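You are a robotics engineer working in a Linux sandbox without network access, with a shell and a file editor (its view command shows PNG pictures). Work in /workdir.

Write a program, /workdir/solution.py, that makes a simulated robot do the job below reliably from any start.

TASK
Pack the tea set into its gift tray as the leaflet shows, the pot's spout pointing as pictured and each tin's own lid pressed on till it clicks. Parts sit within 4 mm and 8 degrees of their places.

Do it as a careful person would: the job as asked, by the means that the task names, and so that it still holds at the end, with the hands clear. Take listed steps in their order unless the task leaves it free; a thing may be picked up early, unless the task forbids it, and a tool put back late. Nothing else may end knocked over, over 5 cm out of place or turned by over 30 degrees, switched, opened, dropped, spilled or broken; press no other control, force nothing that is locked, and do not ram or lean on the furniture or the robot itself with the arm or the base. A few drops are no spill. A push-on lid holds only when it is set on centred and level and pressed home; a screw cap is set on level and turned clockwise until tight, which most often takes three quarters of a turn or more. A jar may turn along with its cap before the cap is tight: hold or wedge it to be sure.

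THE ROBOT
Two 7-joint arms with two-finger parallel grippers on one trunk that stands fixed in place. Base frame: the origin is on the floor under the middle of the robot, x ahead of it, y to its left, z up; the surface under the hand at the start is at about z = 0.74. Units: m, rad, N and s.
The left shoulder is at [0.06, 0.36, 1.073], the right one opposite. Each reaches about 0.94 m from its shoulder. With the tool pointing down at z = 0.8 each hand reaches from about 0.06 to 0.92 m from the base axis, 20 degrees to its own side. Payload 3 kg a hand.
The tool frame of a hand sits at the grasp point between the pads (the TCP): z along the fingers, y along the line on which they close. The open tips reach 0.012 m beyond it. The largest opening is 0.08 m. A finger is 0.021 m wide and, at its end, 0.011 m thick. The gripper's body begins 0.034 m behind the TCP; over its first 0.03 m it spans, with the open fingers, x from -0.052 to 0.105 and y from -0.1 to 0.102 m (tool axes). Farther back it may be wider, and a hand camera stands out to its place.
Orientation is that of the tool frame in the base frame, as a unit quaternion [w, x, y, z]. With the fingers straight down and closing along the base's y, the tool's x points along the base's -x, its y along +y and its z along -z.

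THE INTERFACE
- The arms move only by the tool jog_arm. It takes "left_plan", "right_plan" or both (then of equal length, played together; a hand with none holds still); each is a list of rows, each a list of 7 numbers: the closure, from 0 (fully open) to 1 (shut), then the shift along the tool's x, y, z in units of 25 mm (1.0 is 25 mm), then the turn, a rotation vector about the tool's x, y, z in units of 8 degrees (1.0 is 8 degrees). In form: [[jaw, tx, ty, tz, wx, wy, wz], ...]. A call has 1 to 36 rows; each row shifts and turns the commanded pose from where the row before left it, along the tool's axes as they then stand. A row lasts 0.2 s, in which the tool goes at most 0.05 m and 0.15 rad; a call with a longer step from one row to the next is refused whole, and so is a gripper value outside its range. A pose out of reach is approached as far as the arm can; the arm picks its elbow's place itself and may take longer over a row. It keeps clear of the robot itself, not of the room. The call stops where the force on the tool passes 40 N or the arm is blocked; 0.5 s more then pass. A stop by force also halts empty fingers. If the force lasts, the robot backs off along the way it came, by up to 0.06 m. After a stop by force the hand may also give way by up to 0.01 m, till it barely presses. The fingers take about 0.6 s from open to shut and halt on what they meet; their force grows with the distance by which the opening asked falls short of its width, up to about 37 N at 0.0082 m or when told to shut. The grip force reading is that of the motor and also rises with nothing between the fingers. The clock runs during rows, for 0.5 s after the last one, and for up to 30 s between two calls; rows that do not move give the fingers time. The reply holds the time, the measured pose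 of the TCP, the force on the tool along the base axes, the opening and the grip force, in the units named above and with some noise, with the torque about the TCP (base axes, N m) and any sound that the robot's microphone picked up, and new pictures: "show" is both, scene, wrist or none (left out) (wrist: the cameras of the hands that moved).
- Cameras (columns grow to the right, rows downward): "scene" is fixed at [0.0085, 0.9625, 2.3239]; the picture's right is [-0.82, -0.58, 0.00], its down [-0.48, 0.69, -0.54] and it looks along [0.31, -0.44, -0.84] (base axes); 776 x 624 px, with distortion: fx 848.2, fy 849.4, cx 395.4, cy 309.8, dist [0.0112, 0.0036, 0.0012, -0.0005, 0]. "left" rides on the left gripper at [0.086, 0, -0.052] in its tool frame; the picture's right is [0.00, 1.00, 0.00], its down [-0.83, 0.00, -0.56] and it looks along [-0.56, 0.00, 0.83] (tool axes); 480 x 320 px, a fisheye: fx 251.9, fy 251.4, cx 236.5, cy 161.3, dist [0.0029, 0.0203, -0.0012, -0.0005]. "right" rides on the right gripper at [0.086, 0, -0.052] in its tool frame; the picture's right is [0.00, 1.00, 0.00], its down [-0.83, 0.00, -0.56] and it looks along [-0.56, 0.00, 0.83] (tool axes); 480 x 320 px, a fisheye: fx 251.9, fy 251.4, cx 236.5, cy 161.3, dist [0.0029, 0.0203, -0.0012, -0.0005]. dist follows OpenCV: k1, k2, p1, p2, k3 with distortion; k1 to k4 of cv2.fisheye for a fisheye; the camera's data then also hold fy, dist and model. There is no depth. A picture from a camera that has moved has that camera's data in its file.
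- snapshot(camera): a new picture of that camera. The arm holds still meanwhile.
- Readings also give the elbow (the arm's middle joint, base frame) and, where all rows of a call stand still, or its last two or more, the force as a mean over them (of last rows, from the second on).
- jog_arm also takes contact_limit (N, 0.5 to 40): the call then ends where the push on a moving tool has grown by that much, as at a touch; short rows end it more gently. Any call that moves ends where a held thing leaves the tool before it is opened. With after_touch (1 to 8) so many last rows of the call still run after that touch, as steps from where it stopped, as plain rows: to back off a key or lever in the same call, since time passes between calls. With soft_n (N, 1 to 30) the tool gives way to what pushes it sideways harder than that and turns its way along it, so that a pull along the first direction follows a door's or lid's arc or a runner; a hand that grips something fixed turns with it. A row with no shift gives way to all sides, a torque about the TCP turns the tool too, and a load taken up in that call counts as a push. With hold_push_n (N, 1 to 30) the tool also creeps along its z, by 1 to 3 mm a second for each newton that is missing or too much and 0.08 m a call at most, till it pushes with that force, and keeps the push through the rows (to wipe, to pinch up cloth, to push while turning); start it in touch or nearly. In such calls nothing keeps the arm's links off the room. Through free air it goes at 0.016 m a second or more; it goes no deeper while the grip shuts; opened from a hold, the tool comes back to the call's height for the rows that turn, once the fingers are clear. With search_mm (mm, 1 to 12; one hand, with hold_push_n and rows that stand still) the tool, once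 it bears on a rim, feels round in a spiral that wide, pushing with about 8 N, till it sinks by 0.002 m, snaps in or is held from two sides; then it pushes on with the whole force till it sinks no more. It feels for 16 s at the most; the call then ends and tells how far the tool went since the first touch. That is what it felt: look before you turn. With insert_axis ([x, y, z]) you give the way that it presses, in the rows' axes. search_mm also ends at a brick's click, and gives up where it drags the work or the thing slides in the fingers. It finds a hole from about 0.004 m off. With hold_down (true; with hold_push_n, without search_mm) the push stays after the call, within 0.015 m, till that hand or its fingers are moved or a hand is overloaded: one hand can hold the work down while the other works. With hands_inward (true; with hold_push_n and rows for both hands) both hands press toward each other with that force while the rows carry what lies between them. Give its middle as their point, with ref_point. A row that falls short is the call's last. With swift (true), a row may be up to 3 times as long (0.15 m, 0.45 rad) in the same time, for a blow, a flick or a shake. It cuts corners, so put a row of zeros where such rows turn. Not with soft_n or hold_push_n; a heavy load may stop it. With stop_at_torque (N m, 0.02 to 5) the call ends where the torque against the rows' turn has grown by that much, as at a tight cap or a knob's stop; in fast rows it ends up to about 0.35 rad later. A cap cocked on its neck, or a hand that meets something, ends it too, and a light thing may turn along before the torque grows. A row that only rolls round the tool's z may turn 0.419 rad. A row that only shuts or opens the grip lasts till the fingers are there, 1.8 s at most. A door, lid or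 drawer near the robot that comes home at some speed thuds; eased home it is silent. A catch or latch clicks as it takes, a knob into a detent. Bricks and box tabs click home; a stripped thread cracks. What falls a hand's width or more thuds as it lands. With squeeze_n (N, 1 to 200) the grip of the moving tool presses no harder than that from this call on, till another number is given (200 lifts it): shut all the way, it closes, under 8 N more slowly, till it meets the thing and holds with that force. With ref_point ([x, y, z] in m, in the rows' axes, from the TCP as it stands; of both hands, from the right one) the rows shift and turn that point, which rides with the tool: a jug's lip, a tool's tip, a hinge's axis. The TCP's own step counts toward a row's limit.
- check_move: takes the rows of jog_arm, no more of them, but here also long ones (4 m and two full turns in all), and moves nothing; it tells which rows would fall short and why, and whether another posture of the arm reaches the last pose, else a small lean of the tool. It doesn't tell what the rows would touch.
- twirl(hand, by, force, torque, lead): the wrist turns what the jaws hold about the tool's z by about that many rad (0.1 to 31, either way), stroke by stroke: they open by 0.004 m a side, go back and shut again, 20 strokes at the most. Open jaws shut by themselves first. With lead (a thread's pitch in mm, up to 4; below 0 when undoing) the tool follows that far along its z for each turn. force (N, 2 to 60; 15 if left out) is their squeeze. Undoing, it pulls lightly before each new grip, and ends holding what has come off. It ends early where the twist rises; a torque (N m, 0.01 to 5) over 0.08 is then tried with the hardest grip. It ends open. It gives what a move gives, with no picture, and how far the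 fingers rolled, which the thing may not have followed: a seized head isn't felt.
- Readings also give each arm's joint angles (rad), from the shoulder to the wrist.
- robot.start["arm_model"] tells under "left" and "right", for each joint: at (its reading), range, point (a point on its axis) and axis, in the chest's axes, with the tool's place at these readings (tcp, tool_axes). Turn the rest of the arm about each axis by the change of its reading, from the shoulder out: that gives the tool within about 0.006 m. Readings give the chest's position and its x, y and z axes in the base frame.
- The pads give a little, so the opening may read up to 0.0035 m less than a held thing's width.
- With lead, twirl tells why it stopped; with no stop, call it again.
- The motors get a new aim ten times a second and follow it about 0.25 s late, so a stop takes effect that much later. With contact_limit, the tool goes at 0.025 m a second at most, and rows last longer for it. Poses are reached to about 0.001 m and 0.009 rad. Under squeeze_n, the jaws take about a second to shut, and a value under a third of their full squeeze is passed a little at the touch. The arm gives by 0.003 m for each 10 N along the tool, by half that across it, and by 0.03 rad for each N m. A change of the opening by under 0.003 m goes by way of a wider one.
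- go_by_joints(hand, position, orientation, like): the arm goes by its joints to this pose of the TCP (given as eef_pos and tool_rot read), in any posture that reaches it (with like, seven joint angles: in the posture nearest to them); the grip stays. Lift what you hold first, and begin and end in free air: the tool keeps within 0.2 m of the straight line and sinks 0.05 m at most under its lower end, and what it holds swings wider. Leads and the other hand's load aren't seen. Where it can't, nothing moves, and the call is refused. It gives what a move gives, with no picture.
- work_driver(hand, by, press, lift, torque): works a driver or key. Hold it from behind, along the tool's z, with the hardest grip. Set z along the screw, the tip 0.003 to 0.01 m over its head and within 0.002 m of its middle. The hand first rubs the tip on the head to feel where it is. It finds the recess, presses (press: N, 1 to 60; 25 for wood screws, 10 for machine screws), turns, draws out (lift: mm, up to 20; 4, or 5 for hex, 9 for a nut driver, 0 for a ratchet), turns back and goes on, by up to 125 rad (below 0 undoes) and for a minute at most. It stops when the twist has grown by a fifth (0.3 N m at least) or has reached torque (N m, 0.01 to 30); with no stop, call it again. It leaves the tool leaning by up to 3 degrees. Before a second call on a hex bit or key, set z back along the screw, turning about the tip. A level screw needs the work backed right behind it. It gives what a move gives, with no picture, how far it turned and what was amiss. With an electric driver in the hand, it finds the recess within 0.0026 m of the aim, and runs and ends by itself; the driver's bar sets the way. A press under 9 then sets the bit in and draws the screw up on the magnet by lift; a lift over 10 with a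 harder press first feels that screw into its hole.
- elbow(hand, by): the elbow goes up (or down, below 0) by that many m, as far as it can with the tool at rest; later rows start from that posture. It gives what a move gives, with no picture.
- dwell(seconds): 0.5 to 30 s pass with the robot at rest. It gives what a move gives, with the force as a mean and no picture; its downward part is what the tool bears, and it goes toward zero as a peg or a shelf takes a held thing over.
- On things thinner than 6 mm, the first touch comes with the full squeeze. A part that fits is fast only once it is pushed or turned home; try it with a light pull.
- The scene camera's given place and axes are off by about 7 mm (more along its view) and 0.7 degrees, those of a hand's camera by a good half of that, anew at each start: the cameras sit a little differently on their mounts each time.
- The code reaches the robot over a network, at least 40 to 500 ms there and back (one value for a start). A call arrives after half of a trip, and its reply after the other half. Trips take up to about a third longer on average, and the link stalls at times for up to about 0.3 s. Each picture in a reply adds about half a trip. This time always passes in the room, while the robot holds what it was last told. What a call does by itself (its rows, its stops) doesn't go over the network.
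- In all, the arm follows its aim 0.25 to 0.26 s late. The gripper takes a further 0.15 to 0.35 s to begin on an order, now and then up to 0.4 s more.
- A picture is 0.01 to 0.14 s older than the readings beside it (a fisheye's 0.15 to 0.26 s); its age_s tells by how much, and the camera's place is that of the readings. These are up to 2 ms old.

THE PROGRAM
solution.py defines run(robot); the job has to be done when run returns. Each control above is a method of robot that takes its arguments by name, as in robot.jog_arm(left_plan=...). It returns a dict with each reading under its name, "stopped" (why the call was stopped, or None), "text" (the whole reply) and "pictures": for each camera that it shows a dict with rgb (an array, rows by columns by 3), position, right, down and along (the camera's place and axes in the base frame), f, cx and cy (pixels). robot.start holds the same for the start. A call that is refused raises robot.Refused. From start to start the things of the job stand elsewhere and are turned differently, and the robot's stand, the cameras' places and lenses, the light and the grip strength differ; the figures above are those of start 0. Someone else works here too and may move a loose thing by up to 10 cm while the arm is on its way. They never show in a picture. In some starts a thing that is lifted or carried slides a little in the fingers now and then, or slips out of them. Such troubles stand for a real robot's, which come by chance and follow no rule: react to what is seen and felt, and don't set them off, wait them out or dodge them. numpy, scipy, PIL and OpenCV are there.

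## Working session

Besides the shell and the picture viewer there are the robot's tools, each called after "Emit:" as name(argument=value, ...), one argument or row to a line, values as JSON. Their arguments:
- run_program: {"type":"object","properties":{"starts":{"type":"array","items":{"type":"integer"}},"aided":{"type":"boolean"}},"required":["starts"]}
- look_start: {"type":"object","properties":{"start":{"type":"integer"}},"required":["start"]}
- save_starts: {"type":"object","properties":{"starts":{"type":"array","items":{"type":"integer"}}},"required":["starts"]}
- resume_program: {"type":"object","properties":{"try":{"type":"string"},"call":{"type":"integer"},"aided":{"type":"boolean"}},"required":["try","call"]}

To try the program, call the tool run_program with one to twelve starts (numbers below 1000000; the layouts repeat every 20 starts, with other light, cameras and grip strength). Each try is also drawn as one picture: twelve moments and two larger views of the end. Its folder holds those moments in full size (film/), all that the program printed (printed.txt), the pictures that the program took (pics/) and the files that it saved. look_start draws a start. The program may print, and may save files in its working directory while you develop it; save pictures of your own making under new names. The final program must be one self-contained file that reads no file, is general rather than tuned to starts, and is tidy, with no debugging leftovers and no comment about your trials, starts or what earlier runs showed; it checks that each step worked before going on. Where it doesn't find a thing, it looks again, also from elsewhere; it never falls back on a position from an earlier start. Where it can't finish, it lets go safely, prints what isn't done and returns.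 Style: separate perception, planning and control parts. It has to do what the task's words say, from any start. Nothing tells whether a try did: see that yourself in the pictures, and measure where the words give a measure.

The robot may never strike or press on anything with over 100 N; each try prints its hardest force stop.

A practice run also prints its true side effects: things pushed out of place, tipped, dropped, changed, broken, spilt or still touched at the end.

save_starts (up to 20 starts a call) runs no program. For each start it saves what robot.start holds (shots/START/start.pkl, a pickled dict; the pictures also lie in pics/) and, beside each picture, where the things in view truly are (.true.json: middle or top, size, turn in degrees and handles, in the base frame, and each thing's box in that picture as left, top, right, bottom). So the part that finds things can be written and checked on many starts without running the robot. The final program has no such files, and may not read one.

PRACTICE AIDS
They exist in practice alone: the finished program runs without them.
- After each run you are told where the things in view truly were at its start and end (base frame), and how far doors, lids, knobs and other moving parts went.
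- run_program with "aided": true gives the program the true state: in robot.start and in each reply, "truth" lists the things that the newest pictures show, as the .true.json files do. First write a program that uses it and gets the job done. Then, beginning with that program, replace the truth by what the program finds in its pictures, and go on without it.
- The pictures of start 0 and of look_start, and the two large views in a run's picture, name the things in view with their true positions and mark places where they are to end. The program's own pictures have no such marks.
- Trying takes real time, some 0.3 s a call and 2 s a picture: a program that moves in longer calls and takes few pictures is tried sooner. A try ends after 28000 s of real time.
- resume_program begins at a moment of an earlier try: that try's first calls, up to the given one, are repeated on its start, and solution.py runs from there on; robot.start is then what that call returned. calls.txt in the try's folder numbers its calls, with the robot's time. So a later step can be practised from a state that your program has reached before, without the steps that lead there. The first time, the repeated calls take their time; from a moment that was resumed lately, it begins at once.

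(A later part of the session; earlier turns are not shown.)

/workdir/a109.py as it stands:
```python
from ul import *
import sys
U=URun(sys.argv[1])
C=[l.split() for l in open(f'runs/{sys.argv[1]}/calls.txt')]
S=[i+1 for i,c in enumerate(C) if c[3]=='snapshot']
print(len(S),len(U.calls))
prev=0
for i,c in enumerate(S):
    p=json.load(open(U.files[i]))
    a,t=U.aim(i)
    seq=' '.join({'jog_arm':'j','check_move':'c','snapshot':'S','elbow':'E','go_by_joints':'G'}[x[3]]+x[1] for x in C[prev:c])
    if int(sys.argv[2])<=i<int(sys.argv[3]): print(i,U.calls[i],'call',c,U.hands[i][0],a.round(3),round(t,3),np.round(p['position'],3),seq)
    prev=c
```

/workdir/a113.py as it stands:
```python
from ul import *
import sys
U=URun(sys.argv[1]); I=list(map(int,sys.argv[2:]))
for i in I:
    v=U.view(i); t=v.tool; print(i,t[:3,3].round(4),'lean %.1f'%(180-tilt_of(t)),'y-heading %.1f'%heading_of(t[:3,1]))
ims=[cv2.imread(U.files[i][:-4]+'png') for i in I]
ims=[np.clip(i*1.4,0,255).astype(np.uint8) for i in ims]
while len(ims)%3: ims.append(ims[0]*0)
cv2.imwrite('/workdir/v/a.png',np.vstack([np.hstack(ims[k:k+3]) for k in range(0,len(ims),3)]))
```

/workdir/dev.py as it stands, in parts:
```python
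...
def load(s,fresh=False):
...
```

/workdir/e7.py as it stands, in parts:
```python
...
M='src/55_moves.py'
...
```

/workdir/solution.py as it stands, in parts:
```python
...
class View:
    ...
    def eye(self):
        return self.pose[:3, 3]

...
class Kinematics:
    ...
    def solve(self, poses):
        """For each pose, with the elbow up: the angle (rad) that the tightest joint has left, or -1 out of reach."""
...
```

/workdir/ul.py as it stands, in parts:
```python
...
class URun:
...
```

```bash
cd /workdir; timeout 200 python a109.py 029_start723 0 2000 | cut -c1-170 > /tmp/l723.txt; wc -l /tmp/l723.txt; awk 'NR%4==1' /tmp/l723.txt | cut -c1-120 | head -150; ls runs/029_start723/film
```

```text
554 /tmp/l723.txt
553 553
3 16 call 13 l [0.4  0.14] 0.232 [0.35 0.06 0.97] c16.6 j19.9 S20.3
7 32 call 25 l [0.36 0.29] 0.274 [0.27 0.29 1.02] c38.3 j40.8 S41.2
11 46 call 37 l [0.59 0.11] 0.275 [0.5  0.11 1.02] c52.6 j55.1 S55.5
15 63 call 50 r [ 0.39 -0.02] 0.21 [ 0.45 -0.1   0.94] c78.2 j81.5 S82.0
19 78 call 62 r [ 0.59 -0.07] 0.272 [ 0.5  -0.07  1.02] c95.6 j98.1 S98.6
23 93 call 74 r [ 0.35 -0.25] 0.169 [ 0.33 -0.33  0.91] c118.0 j122.4 S122.7
27 107 call 86 r [ 0.49 -0.38] 0.154 [ 0.43 -0.43  0.89] c139.9 j144.7 S145.1
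31 122 call 98 r [ 0.34 -0.38] 0.169 [ 0.3  -0.44  0.91] c160.8 j165.1 S165.5
35 147 call 120 r [ 0.58 -0.12] 0.167 [ 0.55 -0.21  0.9 ] c211.2 j214.5 S214.9
39 170 call 140 r [0.46 0.19] 0.195 [0.39 0.1  0.92] j240.7 j242.0 j243.3 j246.4 j248.0 j251.1 S251.5
43 194 call 161 l [0.45 0.07] 0.128 [0.39 0.02 0.87] j282.3 j286.2 j287.6 j289.8 c290.4 j295.1 j297.4 j298.5 S298.9
47 211 call 177 l [ 0.56 -0.02] 0.131 [0.58 0.05 0.87] c324.3 j326.0 j327.1 j328.2 S328.7
51 238 call 201 r [ 0.49 -0.38] 0.158 [ 0.43 -0.31  0.89] j369.0 E370.9 c371.4 j375.4 S375.8
55 261 call 222 r [ 0.46 -0.05] 0.13 [ 0.49 -0.12  0.87] j405.6 j406.9 j408.1 j409.8 j411.6 S412.0
59 279 call 239 r [ 0.34 -0.28] 0.134 [ 0.33 -0.33  0.88] c436.2 j440.1 j441.4 j442.4 S442.9
63 300 call 259 r [ 0.57 -0.28] 0.159 [ 0.5  -0.23  0.89] c475.9 j480.6 S481.0
67 322 call 279 r [ 0.57 -0.28] 0.157 [ 0.5  -0.23  0.89] c514.6 j517.5 S517.9
71 343 call 299 r [0.46 0.02] 0.171 [ 0.47 -0.07  0.9 ] j543.3 j544.7 j548.2 j551.1 j552.6 j555.7 S556.1
75 356 call 311 r [ 0.58 -0.21] 0.16 [ 0.54 -0.29  0.89] c572.0 j576.7 S577.1
79 383 call 337 r [ 0.45 -0.03] 0.173 [ 0.52 -0.09  0.9 ] j608.1 j609.4 j610.7 j614.9 j617.8 j619.3 j622.4 S622.8
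83 402 call 355 r [ 0.46 -0.09] 0.146 [ 0.46 -0.18  0.88] j644.8 j647.7 j650.1 c650.6 j655.5 j656.8 j657.8 S658.2
87 420 call 372 r [0.56 0.07] 0.109 [0.52 0.02 0.85] c683.9 j686.4 j687.5 S687.9
91 440 call 391 l [0.6  0.23] 0.173 [0.55 0.31 0.9 ] c724.3 j729.0 S729.4
95 457 call 407 l [0.59 0.18] 0.223 [0.52 0.18 0.97] c753.4 j755.7 S756.1
99 471 call 421 l [0.56 0.27] 0.121 [0.56 0.2  0.86] c776.4 j781.2 j782.3 S782.7
103 492 call 440 l [0.52 0.42] 0.171 [0.46 0.34 0.9 ] c826.5 j831.2 S831.5
107 512 call 460 l [0.52 0.41] 0.173 [0.45 0.47 0.9 ] c860.8 j863.6 S864.1
111 532 call 479 l [0.49 0.45] 0.222 [0.42 0.45 0.97] c893.3 j895.2 S895.7
115 552 call 498 l [0.31 0.21] 0.131 [0.26 0.24 0.88] j916.7 j919.5 j920.9 j923.4 c923.9 j927.8 j929.5 j930.6 S930.9
119 570 call 516 l [0.29 0.34] 0.133 [0.25 0.34 0.89] c955.6 j958.1 j959.6 j960.7 S961.2
123 591 call 536 l [0.54 0.34] 0.172 [0.46 0.27 0.9 ] c993.9 j998.6 S999.0
127 613 call 557 l [0.45 0.37] 0.171 [0.38 0.43 0.9 ] c1036.4 j1039.7 S1040.1
131 636 call 579 l [0.32 0.02] 0.154 [0.28 0.1  0.89] j1070.6 j1071.9 j1073.2 j1077.4 j1078.9 j1082.0 S1082.4
135 656 call 599 l [0.28 0.37] 0.223 [0.24 0.37 0.98] j1103.2 j1105.7 c1106.2 j1108.6 j1110.8 j1112.2 c1112.8 j1114.7 S1
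139 670 call 613 l [0.41 0.41] 0.169 [0.34 0.47 0.9 ] c1135.1 j1137.1 S1137.5
143 684 call 626 l [0.27 0.16] 0.213 [0.2  0.16 0.96] E1155.8 c1156.3 j1160.0 S1160.4
147 697 call 639 l [0.47 0.59] 0.213 [0.4  0.59 0.96] c1172.6 j1175.2 S1175.6
151 709 call 651 l [0.67 0.16] 0.21 [0.6  0.16 0.96] c1185.8 j1188.2 S1188.6
155 723 call 664 r [ 0.27 -0.57] 0.214 [ 0.2  -0.57  0.96] j1202.1 c1202.6 j1205.2 S1205.5
159 735 call 676 r [0.27 0.02] 0.209 [0.2  0.02 0.96] c1215.8 j1217.9 S1218.3
163 747 call 688 r [ 0.47 -0.42] 0.214 [ 0.4  -0.42  0.96] c1229.0 j1231.1 S1231.5
167 759 call 700 r [ 0.68 -0.28] 0.212 [ 0.6  -0.28  0.96] c1242.1 j1244.3 S1244.6
171 771 call 712 r [ 0.73 -0.64] 0.153 [ 0.7  -0.56  0.89] c1260.6 j1265.3 S1265.7
175 785 call 725 l [0.76 0.19] 0.193 [0.66 0.13 0.92] c1288.0 j1293.1 S1293.5
179 799 call 739 l [0.52 0.58] 0.153 [0.44 0.61 0.89] c1323.1 j1327.8 S1328.2
183 812 call 751 l [0.69 0.49] 0.154 [0.62 0.54 0.89] c1343.0 j1347.7 S1348.0
187 824 call 763 l [0.27 0.3 ] 0.212 [0.24 0.29 0.97] c1365.1 j1367.2 S1367.5
191 836 call 775 l [0.47 0.45] 0.215 [0.4  0.45 0.96] c1378.4 j1380.5 S1380.9
195 848 call 787 l [0.67 0.3 ] 0.214 [0.6  0.3  0.96] c1391.8 j1393.9 S1394.2
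199 862 call 800 r [ 0.27 -0.42] 0.21 [ 0.24 -0.43  0.97] c1408.7 j1410.7 S1411.2
203 875 call 813 r [0.47 0.02] 0.215 [0.4  0.02 0.96] c1423.3 j1425.8 S1426.2
207 887 call 825 r [ 0.47 -0.56] 0.213 [ 0.4  -0.56  0.96] c1436.6 j1438.7 S1439.1
211 899 call 837 r [ 0.67 -0.13] 0.213 [ 0.6  -0.13  0.96] c1449.7 j1451.8 S1452.2
215 912 call 850 l [0.76 0.17] 0.197 [0.67 0.12 0.92] j1474.6 c1475.1 j1480.8 S1481.2
219 927 call 864 l [0.69 0.58] 0.15 [0.65 0.5  0.88] j1512.8 c1513.3 j1517.5 S1517.9
223 940 call 877 l [0.7  0.48] 0.156 [0.65 0.41 0.89] c1537.0 j1539.8 S1540.3
227 952 call 889 l [0.69 0.66] 0.154 [0.66 0.58 0.89] c1557.6 j1560.1 S1560.6
231 967 call 903 l [0.27 0.46] 0.212 [0.24 0.47 0.97] c1580.1 j1582.2 S1582.6
235 979 call 915 l [0.47 0.3 ] 0.211 [0.4  0.3  0.96] c1593.1 j1595.2 S1595.6
239 991 call 927 l [0.68 0.45] 0.215 [0.6  0.45 0.96] c1606.4 j1608.5 S1609.0
243 1004 call 940 r [ 0.27 -0.27] 0.212 [ 0.24 -0.26  0.97] c1623.4 j1625.5 S1625.9
247 1016 call 952 r [ 0.47 -0.13] 0.211 [ 0.4  -0.13  0.96] c1636.5 j1638.6 S1639.0
251 1029 call 964 r [ 0.68 -0.56] 0.21 [ 0.61 -0.56  0.96] c1649.3 j1651.8 S1652.2
255 1041 call 976 r [0.67 0.02] 0.215 [0.6  0.02 0.96] c1662.5 j1664.5 S1664.9
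259 1054 call 989 l [0.76 0.14] 0.215 [0.7  0.24 0.94] c1691.2 j1696.5 S1697.0
263 1068 call 1003 l [0.69 0.58] 0.159 [0.61 0.62 0.89] c1727.6 j1732.3 S1732.7
267 1082 call 1016 l [0.53 0.66] 0.154 [0.44 0.68 0.89] c1749.1 j1753.8 S1754.2
271 1094 call 1028 l [0.68 0.67] 0.156 [0.6  0.69 0.89] c1769.1 j1773.8 S1774.3
275 1113 call 1047 l [ 0.33 -0.08] 0.126 [ 0.33 -0.01  0.86] j1801.4 j1803.9 c1804.4 j1809.5 j1811.4 j1812.5 S1812.9
279 1133 call 1066 l [0.41 0.05] 0.186 [0.31 0.05 0.91] j1849.1 G1854.0 c1854.4 j1860.0 S1860.4
283 1145 call 1078 l [0.27 0.16] 0.213 [0.2  0.16 0.96] c1877.8 j1879.8 S1880.2
287 1160 call 1093 l [0.47 0.59] 0.215 [0.4  0.6  0.96] E1894.3 c1894.8 j1897.3 S1897.6
291 1173 call 1106 l [0.67 0.16] 0.212 [0.6  0.16 0.96] c1909.9 j1912.4 S1912.8
295 1187 call 1119 r [ 0.27 -0.56] 0.214 [ 0.2  -0.56  0.96] j1927.0 c1927.5 j1930.0 S1930.4
299 1199 call 1131 r [0.27 0.02] 0.212 [0.2  0.02 0.96] c1940.7 j1942.8 S1943.2
303 1211 call 1143 r [ 0.48 -0.42] 0.218 [ 0.41 -0.42  0.97] c1953.8 j1956.0 S1956.3
307 1223 call 1155 r [ 0.67 -0.27] 0.215 [ 0.6  -0.27  0.96] c1967.1 j1969.2 S1969.6
311 1235 call 1167 r [ 0.75 -0.63] 0.152 [ 0.71 -0.55  0.89] c1985.0 j1989.6 S1990.0
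315 1248 call 1180 l [0.75 0.5 ] 0.154 [0.67 0.55 0.89] c2016.6 j2022.0 S2022.4
319 1262 call 1193 l [0.69 0.58] 0.154 [0.61 0.62 0.89] c2039.1 j2043.8 S2044.2
323 1274 call 1205 l [0.38 0.59] 0.158 [0.29 0.61 0.89] c2059.2 j2063.8 S2064.2
327 1288 call 1219 l [0.27 0.31] 0.214 [0.24 0.29 0.97] c2083.9 j2086.0 S2086.4
331 1300 call 1231 l [0.47 0.45] 0.217 [0.4  0.45 0.96] c2097.1 j2099.1 S2099.5
335 1312 call 1243 l [0.67 0.3 ] 0.214 [0.6  0.3  0.96] c2110.2 j2112.3 S2112.7
339 1325 call 1256 r [ 0.27 -0.42] 0.214 [ 0.24 -0.43  0.97] c2127.3 j2129.4 S2129.8
343 1339 call 1269 r [0.47 0.02] 0.211 [0.4  0.02 0.96] c2141.7 j2144.3 S2144.7
347 1351 call 1281 r [ 0.47 -0.56] 0.211 [ 0.41 -0.56  0.96] c2155.0 j2157.1 S2157.5
351 1363 call 1293 r [ 0.67 -0.13] 0.213 [ 0.6  -0.13  0.96] c2168.3 j2170.5 S2171.0
355 1376 call 1306 l [0.75 0.49] 0.151 [0.7  0.42 0.89] j2193.4 c2193.9 j2198.8 S2199.2
359 1390 call 1320 l [0.53 0.58] 0.153 [0.5  0.49 0.89] j2229.7 c2230.2 j2233.7 S2234.1
363 1404 call 1333 l [0.53 0.66] 0.151 [0.51 0.57 0.89] c2253.1 j2255.7 S2256.1
367 1416 call 1345 l [0.38 0.59] 0.154 [0.37 0.5  0.89] c2273.4 j2276.7 S2277.1
371 1433 call 1362 l [0.41 0.06] 0.189 [0.3  0.05 0.92] j2307.2 G2312.3 c2312.8 j2317.6 S2318.0
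375 1445 call 1374 l [0.28 0.16] 0.216 [0.2  0.16 0.96] c2337.0 j2339.0 S2339.4
379 1460 call 1389 l [0.47 0.59] 0.211 [0.4  0.59 0.96] E2353.9 c2354.3 j2356.8 S2357.2
383 1474 call 1402 l [0.67 0.16] 0.207 [0.6  0.16 0.95] c2369.4 j2371.9 S2372.2
387 1487 call 1415 r [ 0.27 -0.56] 0.211 [ 0.2  -0.56  0.96] j2385.8 c2386.3 j2388.8 S2389.2
391 1499 call 1427 r [0.27 0.02] 0.217 [0.2  0.02 0.96] c2399.6 j2401.7 S2402.1
395 1511 call 1439 r [ 0.47 -0.41] 0.215 [ 0.4  -0.41  0.96] c2412.9 j2415.0 S2415.4
399 1523 call 1451 r [ 0.68 -0.27] 0.211 [ 0.61 -0.27  0.96] c2426.0 j2428.2 S2428.6
403 1535 call 1463 r [ 0.75 -0.63] 0.153 [ 0.71 -0.55  0.89] c2444.6 j2449.2 S2449.6
407 1549 call 1477 r [ 0.75 -0.02] 0.219 [ 0.71 -0.14  0.94] c2476.9 j2482.6 S2483.0
411 1565 call 1492 l [0.69 0.58] 0.154 [0.65 0.5  0.89] c2508.0 j2512.7 S2513.1
415 1577 call 1504 l [0.69 0.49] 0.155 [0.65 0.41 0.89] c2528.6 j2533.3 S2533.7
419 1591 call 1518 l [0.27 0.31] 0.214 [0.24 0.3  0.97] c2554.1 j2556.1 S2556.6
423 1603 call 1530 l [0.47 0.45] 0.216 [0.4  0.45 0.96] c2567.1 j2569.2 S2569.6
427 1615 call 1542 l [0.67 0.3 ] 0.209 [0.6  0.3  0.96] c2580.4 j2582.5 S2582.9
431 1628 call 1555 r [ 0.27 -0.42] 0.214 [ 0.24 -0.43  0.97] c2597.5 j2599.4 S2599.8
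435 1641 call 1568 r [0.47 0.01] 0.213 [0.4  0.01 0.96] c2612.0 j2614.5 S2614.9
439 1653 call 1580 r [ 0.47 -0.56] 0.211 [ 0.4  -0.56  0.96] c2625.1 j2627.2 S2627.6
443 1666 call 1592 r [ 0.67 -0.13] 0.211 [ 0.6  -0.13  0.96] c2638.6 j2640.7 S2641.0
447 1678 call 1604 r [ 0.75 -0.05] 0.173 [ 0.65 -0.02  0.9 ] c2660.3 j2666.0 S2666.4
451 1691 call 1617 l [0.52 0.58] 0.154 [0.44 0.61 0.89] c2692.8 j2695.7 S2696.2
455 1703 call 1629 l [0.53 0.49] 0.155 [0.45 0.53 0.89] c2713.1 j2716.0 S2716.4
459 1715 call 1641 l [0.38 0.59] 0.153 [0.29 0.61 0.89] c2733.4 j2735.9 S2736.3
463 1733 call 1658 l [0.4  0.06] 0.184 [0.3  0.05 0.91] j2766.8 G2772.2 c2772.7 j2778.0 S2778.4
467 1745 call 1670 l [0.27 0.16] 0.212 [0.2  0.16 0.96] c2797.5 j2799.4 S2799.8
471 1760 call 1685 l [0.47 0.6 ] 0.211 [0.4  0.6  0.96] E2814.1 c2814.6 j2817.1 S2817.5
475 1773 call 1698 l [0.67 0.16] 0.216 [0.6  0.16 0.96] c2829.6 j2832.0 S2832.4
479 1786 call 1711 r [ 0.27 -0.56] 0.214 [ 0.2  -0.56  0.96] j2845.9 c2846.4 j2848.9 S2849.3
483 1798 call 1723 r [0.27 0.02] 0.211 [0.2  0.02 0.96] c2859.6 j2861.7 S2862.2
487 1810 call 1735 r [ 0.47 -0.42] 0.212 [ 0.4  -0.42  0.96] c2872.9 j2875.0 S2875.5
491 1822 call 1747 r [ 0.67 -0.27] 0.212 [ 0.6  -0.27  0.96] c2886.2 j2888.3 S2888.7
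495 1834 call 1759 r [ 0.75 -0.63] 0.155 [ 0.72 -0.55  0.89] c2904.5 j2909.2 S2909.6
499 1848 call 1772 l [0.74 0.5 ] 0.152 [0.67 0.55 0.89] c2936.3 j2941.0 S2941.4
503 1861 call 1785 l [0.69 0.58] 0.154 [0.61 0.62 0.89] c2958.6 j2963.3 S2963.7
507 1873 call 1797 l [0.21 0.33] 0.155 [0.26 0.39 0.9 ] c2979.5 j2984.9 S2985.2
511 1887 call 1811 l [0.27 0.3 ] 0.215 [0.24 0.29 0.97] c3007.7 j3009.8 S3010.1
515 1899 call 1823 l [0.47 0.45] 0.218 [0.4  0.45 0.97] c3020.8 j3022.9 S3023.3
519 1911 call 1835 l [0.67 0.31] 0.212 [0.6  0.31 0.96] c3033.9 j3036.0 S3036.5
523 1924 call 1848 r [ 0.27 -0.42] 0.213 [ 0.24 -0.43  0.97] c3050.8 j3052.9 S3053.4
527 1937 call 1861 r [0.47 0.01] 0.214 [0.4  0.01 0.96] c3065.2 j3067.7 S3068.1
531 1949 call 1873 r [ 0.47 -0.56] 0.213 [ 0.4  -0.56  0.96] c3078.3 j3080.4 S3080.9
535 1962 call 1885 r [ 0.67 -0.13] 0.211 [ 0.6  -0.13  0.96] c3091.4 j3093.5 S3093.9
539 1974 call 1897 r [ 0.75 -0.06] 0.171 [ 0.66 -0.02  0.9 ] c3111.7 j3117.2 S3117.6
543 1988 call 1911 l [0.74 0.5 ] 0.153 [0.67 0.55 0.89] c3145.2 j3149.1 S3149.5
547 2000 call 1923 l [0.68 0.58] 0.156 [0.6  0.62 0.89] c3166.8 j3169.3 S3169.7
551 2012 call 1935 l [0.53 0.49] 0.153 [0.45 0.53 0.89] c3186.7 j3189.2 S3189.5
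00_0s.png
01_72s.png
02_129s.png
03_278s.png
04_540s.png
05_831s.png
06_1025s.png
07_1409s.png
08_1928s.png
09_2501s.png
10_2778s.png
11_3203s.png
```

```bash
cd /workdir; sed -n 121,145p /tmp/l723.txt | cut -c1-170; timeout 100 python a113.py 029_start723 126 127 128 129 130 131 132 133 134 135 136 137
```

```text
119 570 call 516 l [0.29 0.34] 0.133 [0.25 0.34 0.89] c955.6 j958.1 j959.6 j960.7 S961.2
120 578 call 523 l [0.31 0.17] 0.136 [0.29 0.2  0.89] j964.4 j966.8 c967.3 j971.0 j972.9 j974.0 S974.4
121 585 call 530 l [0.31 0.16] 0.157 [0.29 0.2  0.91] j976.1 j977.4 j978.7 j983.1 j984.9 j988.1 S988.5
122 588 call 533 l [0.53 0.33] 0.169 [0.47 0.4  0.9 ] c989.6 j992.9 S993.2
123 591 call 536 l [0.54 0.34] 0.172 [0.46 0.27 0.9 ] c993.9 j998.6 S999.0
124 595 call 540 l [0.53 0.35] 0.124 [0.52 0.42 0.86] c1000.6 j1005.4 j1006.5 S1006.9
125 602 call 547 l [0.32 0.1 ] 0.13 [0.31 0.17 0.87] j1010.1 j1012.4 c1012.8 j1017.7 j1020.2 j1021.4 S1021.7
126 610 call 554 l [0.33 0.08] 0.154 [0.31 0.17 0.89] j1023.5 j1024.8 j1026.1 j1030.2 j1031.7 j1034.8 S1035.3
127 613 call 557 l [0.45 0.37] 0.171 [0.38 0.43 0.9 ] c1036.4 j1039.7 S1040.1
128 616 call 560 l [0.45 0.38] 0.171 [0.39 0.3  0.9 ] c1040.7 j1045.4 S1045.8
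129 620 call 564 l [0.44 0.39] 0.125 [0.4  0.45 0.86] c1047.3 j1051.3 j1052.4 S1052.8
130 628 call 572 l [0.32 0.04] 0.129 [0.28 0.1  0.87] j1054.5 j1057.5 j1060.0 c1060.4 j1065.5 j1067.4 j1068.5 S1068.9
131 636 call 579 l [0.32 0.02] 0.154 [0.28 0.1  0.89] j1070.6 j1071.9 j1073.2 j1077.4 j1078.9 j1082.0 S1082.4
132 639 call 582 l [0.27 0.44] 0.172 [0.23 0.5  0.92] c1083.8 j1087.5 S1087.9
133 642 call 585 l [0.27 0.45] 0.173 [0.28 0.38 0.92] c1088.6 j1092.9 S1093.2
134 647 call 590 l [0.23 0.43] 0.139 [0.22 0.43 0.9 ] c1094.7 j1097.2 j1098.5 j1099.6 S1100.0
135 656 call 599 l [0.28 0.37] 0.223 [0.24 0.37 0.98] j1103.2 j1105.7 c1106.2 j1108.6 j1110.8 j1112.2 c1112.8 j1114.7 S1115.1
136 659 call 602 l [0.27 0.49] 0.225 [0.23 0.51 0.98] c1115.8 j1117.7 S1118.1
137 664 call 607 l [0.41 0.49] 0.158 [0.38 0.41 0.89] j1121.8 j1123.7 c1124.3 j1127.6 S1128.0
138 667 call 610 l [0.41 0.49] 0.152 [0.33 0.53 0.89] c1128.7 j1133.4 S1133.9
139 670 call 613 l [0.41 0.41] 0.169 [0.34 0.47 0.9 ] c1135.1 j1137.1 S1137.5
140 674 call 616 l [0.41 0.41] 0.169 [0.36 0.34 0.9 ] c1138.2 j1143.0 S1143.4
141 677 call 619 l [0.41 0.6 ] 0.154 [0.39 0.52 0.89] c1144.2 j1147.2 S1147.5
142 680 call 622 l [0.4  0.61] 0.155 [0.32 0.62 0.89] c1148.2 j1152.9 S1153.3
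143 684 call 626 l [0.27 0.16] 0.213 [0.2  0.16 0.96] E1155.8 c1156.3 j1160.0 S1160.4
126 [0.33 0.09 0.84] lean 0.7 y-heading 10.0
127 [0.44 0.38 0.85] lean 0.5 y-heading 46.9
128 [0.45 0.37 0.85] lean 0.3 y-heading 136.9
129 [0.45 0.37 0.81] lean 0.3 y-heading 30.0
130 [0.33 0.03 0.82] lean 0.3 y-heading 30.0
131 [0.32 0.03 0.84] lean 1.0 y-heading 30.1
132 [0.29 0.46 0.85] lean 19.7 y-heading 68.6
133 [0.29 0.45 0.85] lean 20.1 y-heading 155.1
134 [0.27 0.45 0.81] lean 30.2 y-heading 110.0
135 [0.3  0.37 0.9 ] lean 25.1 y-heading 89.9
136 [0.29 0.5  0.9 ] lean 24.3 y-heading 90.4
137 [0.41 0.49 0.84] lean 0.3 y-heading 155.3
```

View /workdir/v/a.png

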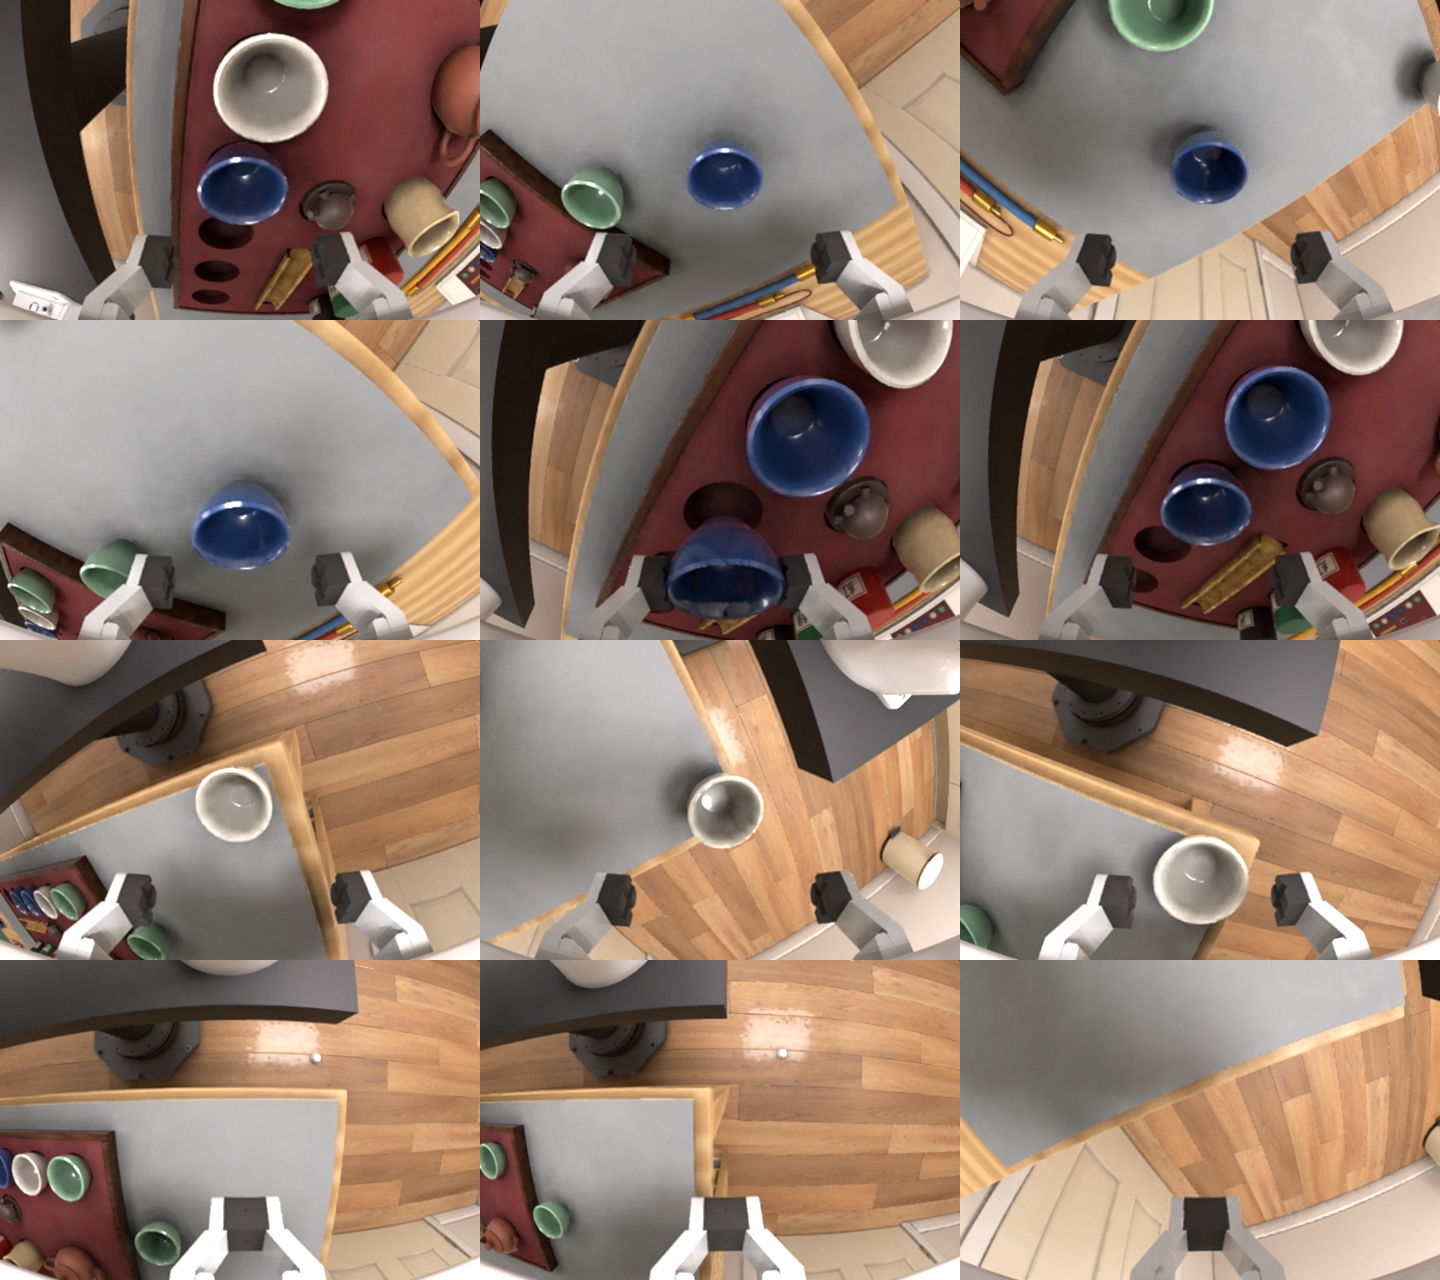

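```bash
cd /workdir; cat > a120.py <<'E'
from ul import *
U=URun('029_start723')
def crop(i,cx,cy,r=40):
    im=cv2.imread(U.files[i][:-4]+'png')
    c=im[max(cy-r,0):cy+r,cx-r:cx+r]
    return cv2.resize(np.clip(c*1.3,0,255).astype(np.uint8),(400,400),interpolation=cv2.INTER_CUBIC)
cv2.imwrite('v/a.png',np.hstack([crop(134,335,70),crop(135,316,97),crop(136,302,93)]))
E
timeout 100 python a120.py; sed -n 588,602p runs/029_start723/calls.txt
```

```text
588 1098.5 s jog_arm
589 1099.6 s jog_arm
590 1100.0 s snapshot
591 1103.2 s jog_arm
592 1105.7 s jog_arm
593 1106.2 s check_move
594 1108.6 s jog_arm
595 1110.8 s jog_arm
596 1112.2 s jog_arm
597 1112.8 s check_move
598 1114.7 s jog_arm
599 1115.1 s snapshot
600 1115.8 s check_move
601 1117.7 s jog_arm
602 1118.1 s snapshot
```

View /workdir/v/a.png

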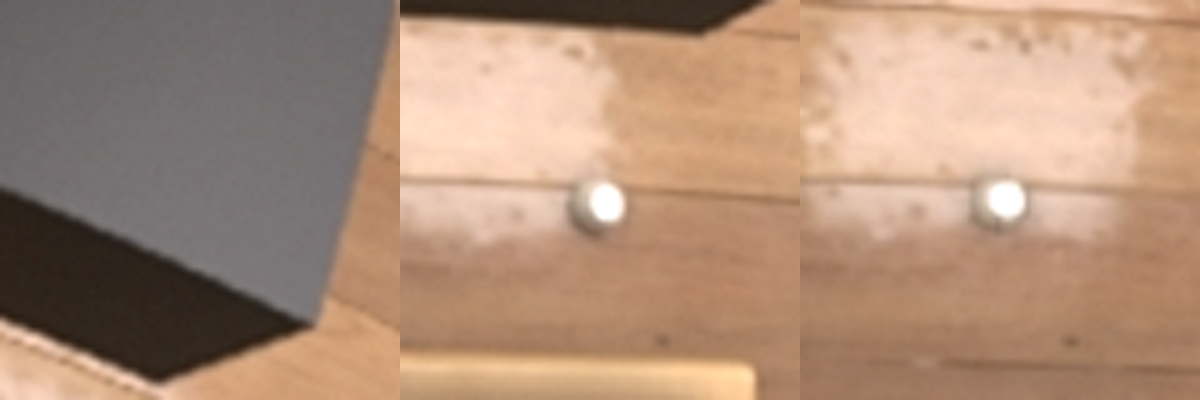

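```bash
cd /workdir; cat > a121.py <<'E'
from ul import *
U=URun('029_start723')
A=np.zeros((3,3));b=np.zeros(3);R=[]
for i,(u,v) in ((135,(316,97.5)),(136,(302,93))):
    p=json.load(open(U.files[i]))
    x=(u-p['cx'])/p['f']; y=(v-p['cy'])/p.get('fy',p['f']); th=np.hypot(x,y)
    d=np.cos(th)*np.array(p['along'])+np.sin(th)/th*(x*np.array(p['right'])+y*np.array(p['down']))
    o=np.array(p['position']); M=np.eye(3)-np.outer(d,d); A+=M; b+=M@o; R.append((o,p['f']))
X=np.linalg.solve(A,b); print(X.round(3),[round(11/f*np.linalg.norm(X-o),3) for o,f in R])
E
timeout 100 python a121.py; python -c "
import ast;ast.parse(open('solution.py').read());print('parses')"; cmp solution.py runs/029_start723/solution.py && echo 'same as tried'; grep -nE "open\(|imwrite|imread|pickle|truth|np\.load|np\.save" solution.py | head
```

```text
[0.14 0.67 0.02] [np.float64(0.044), np.float64(0.043)]
parses
same as tried
```

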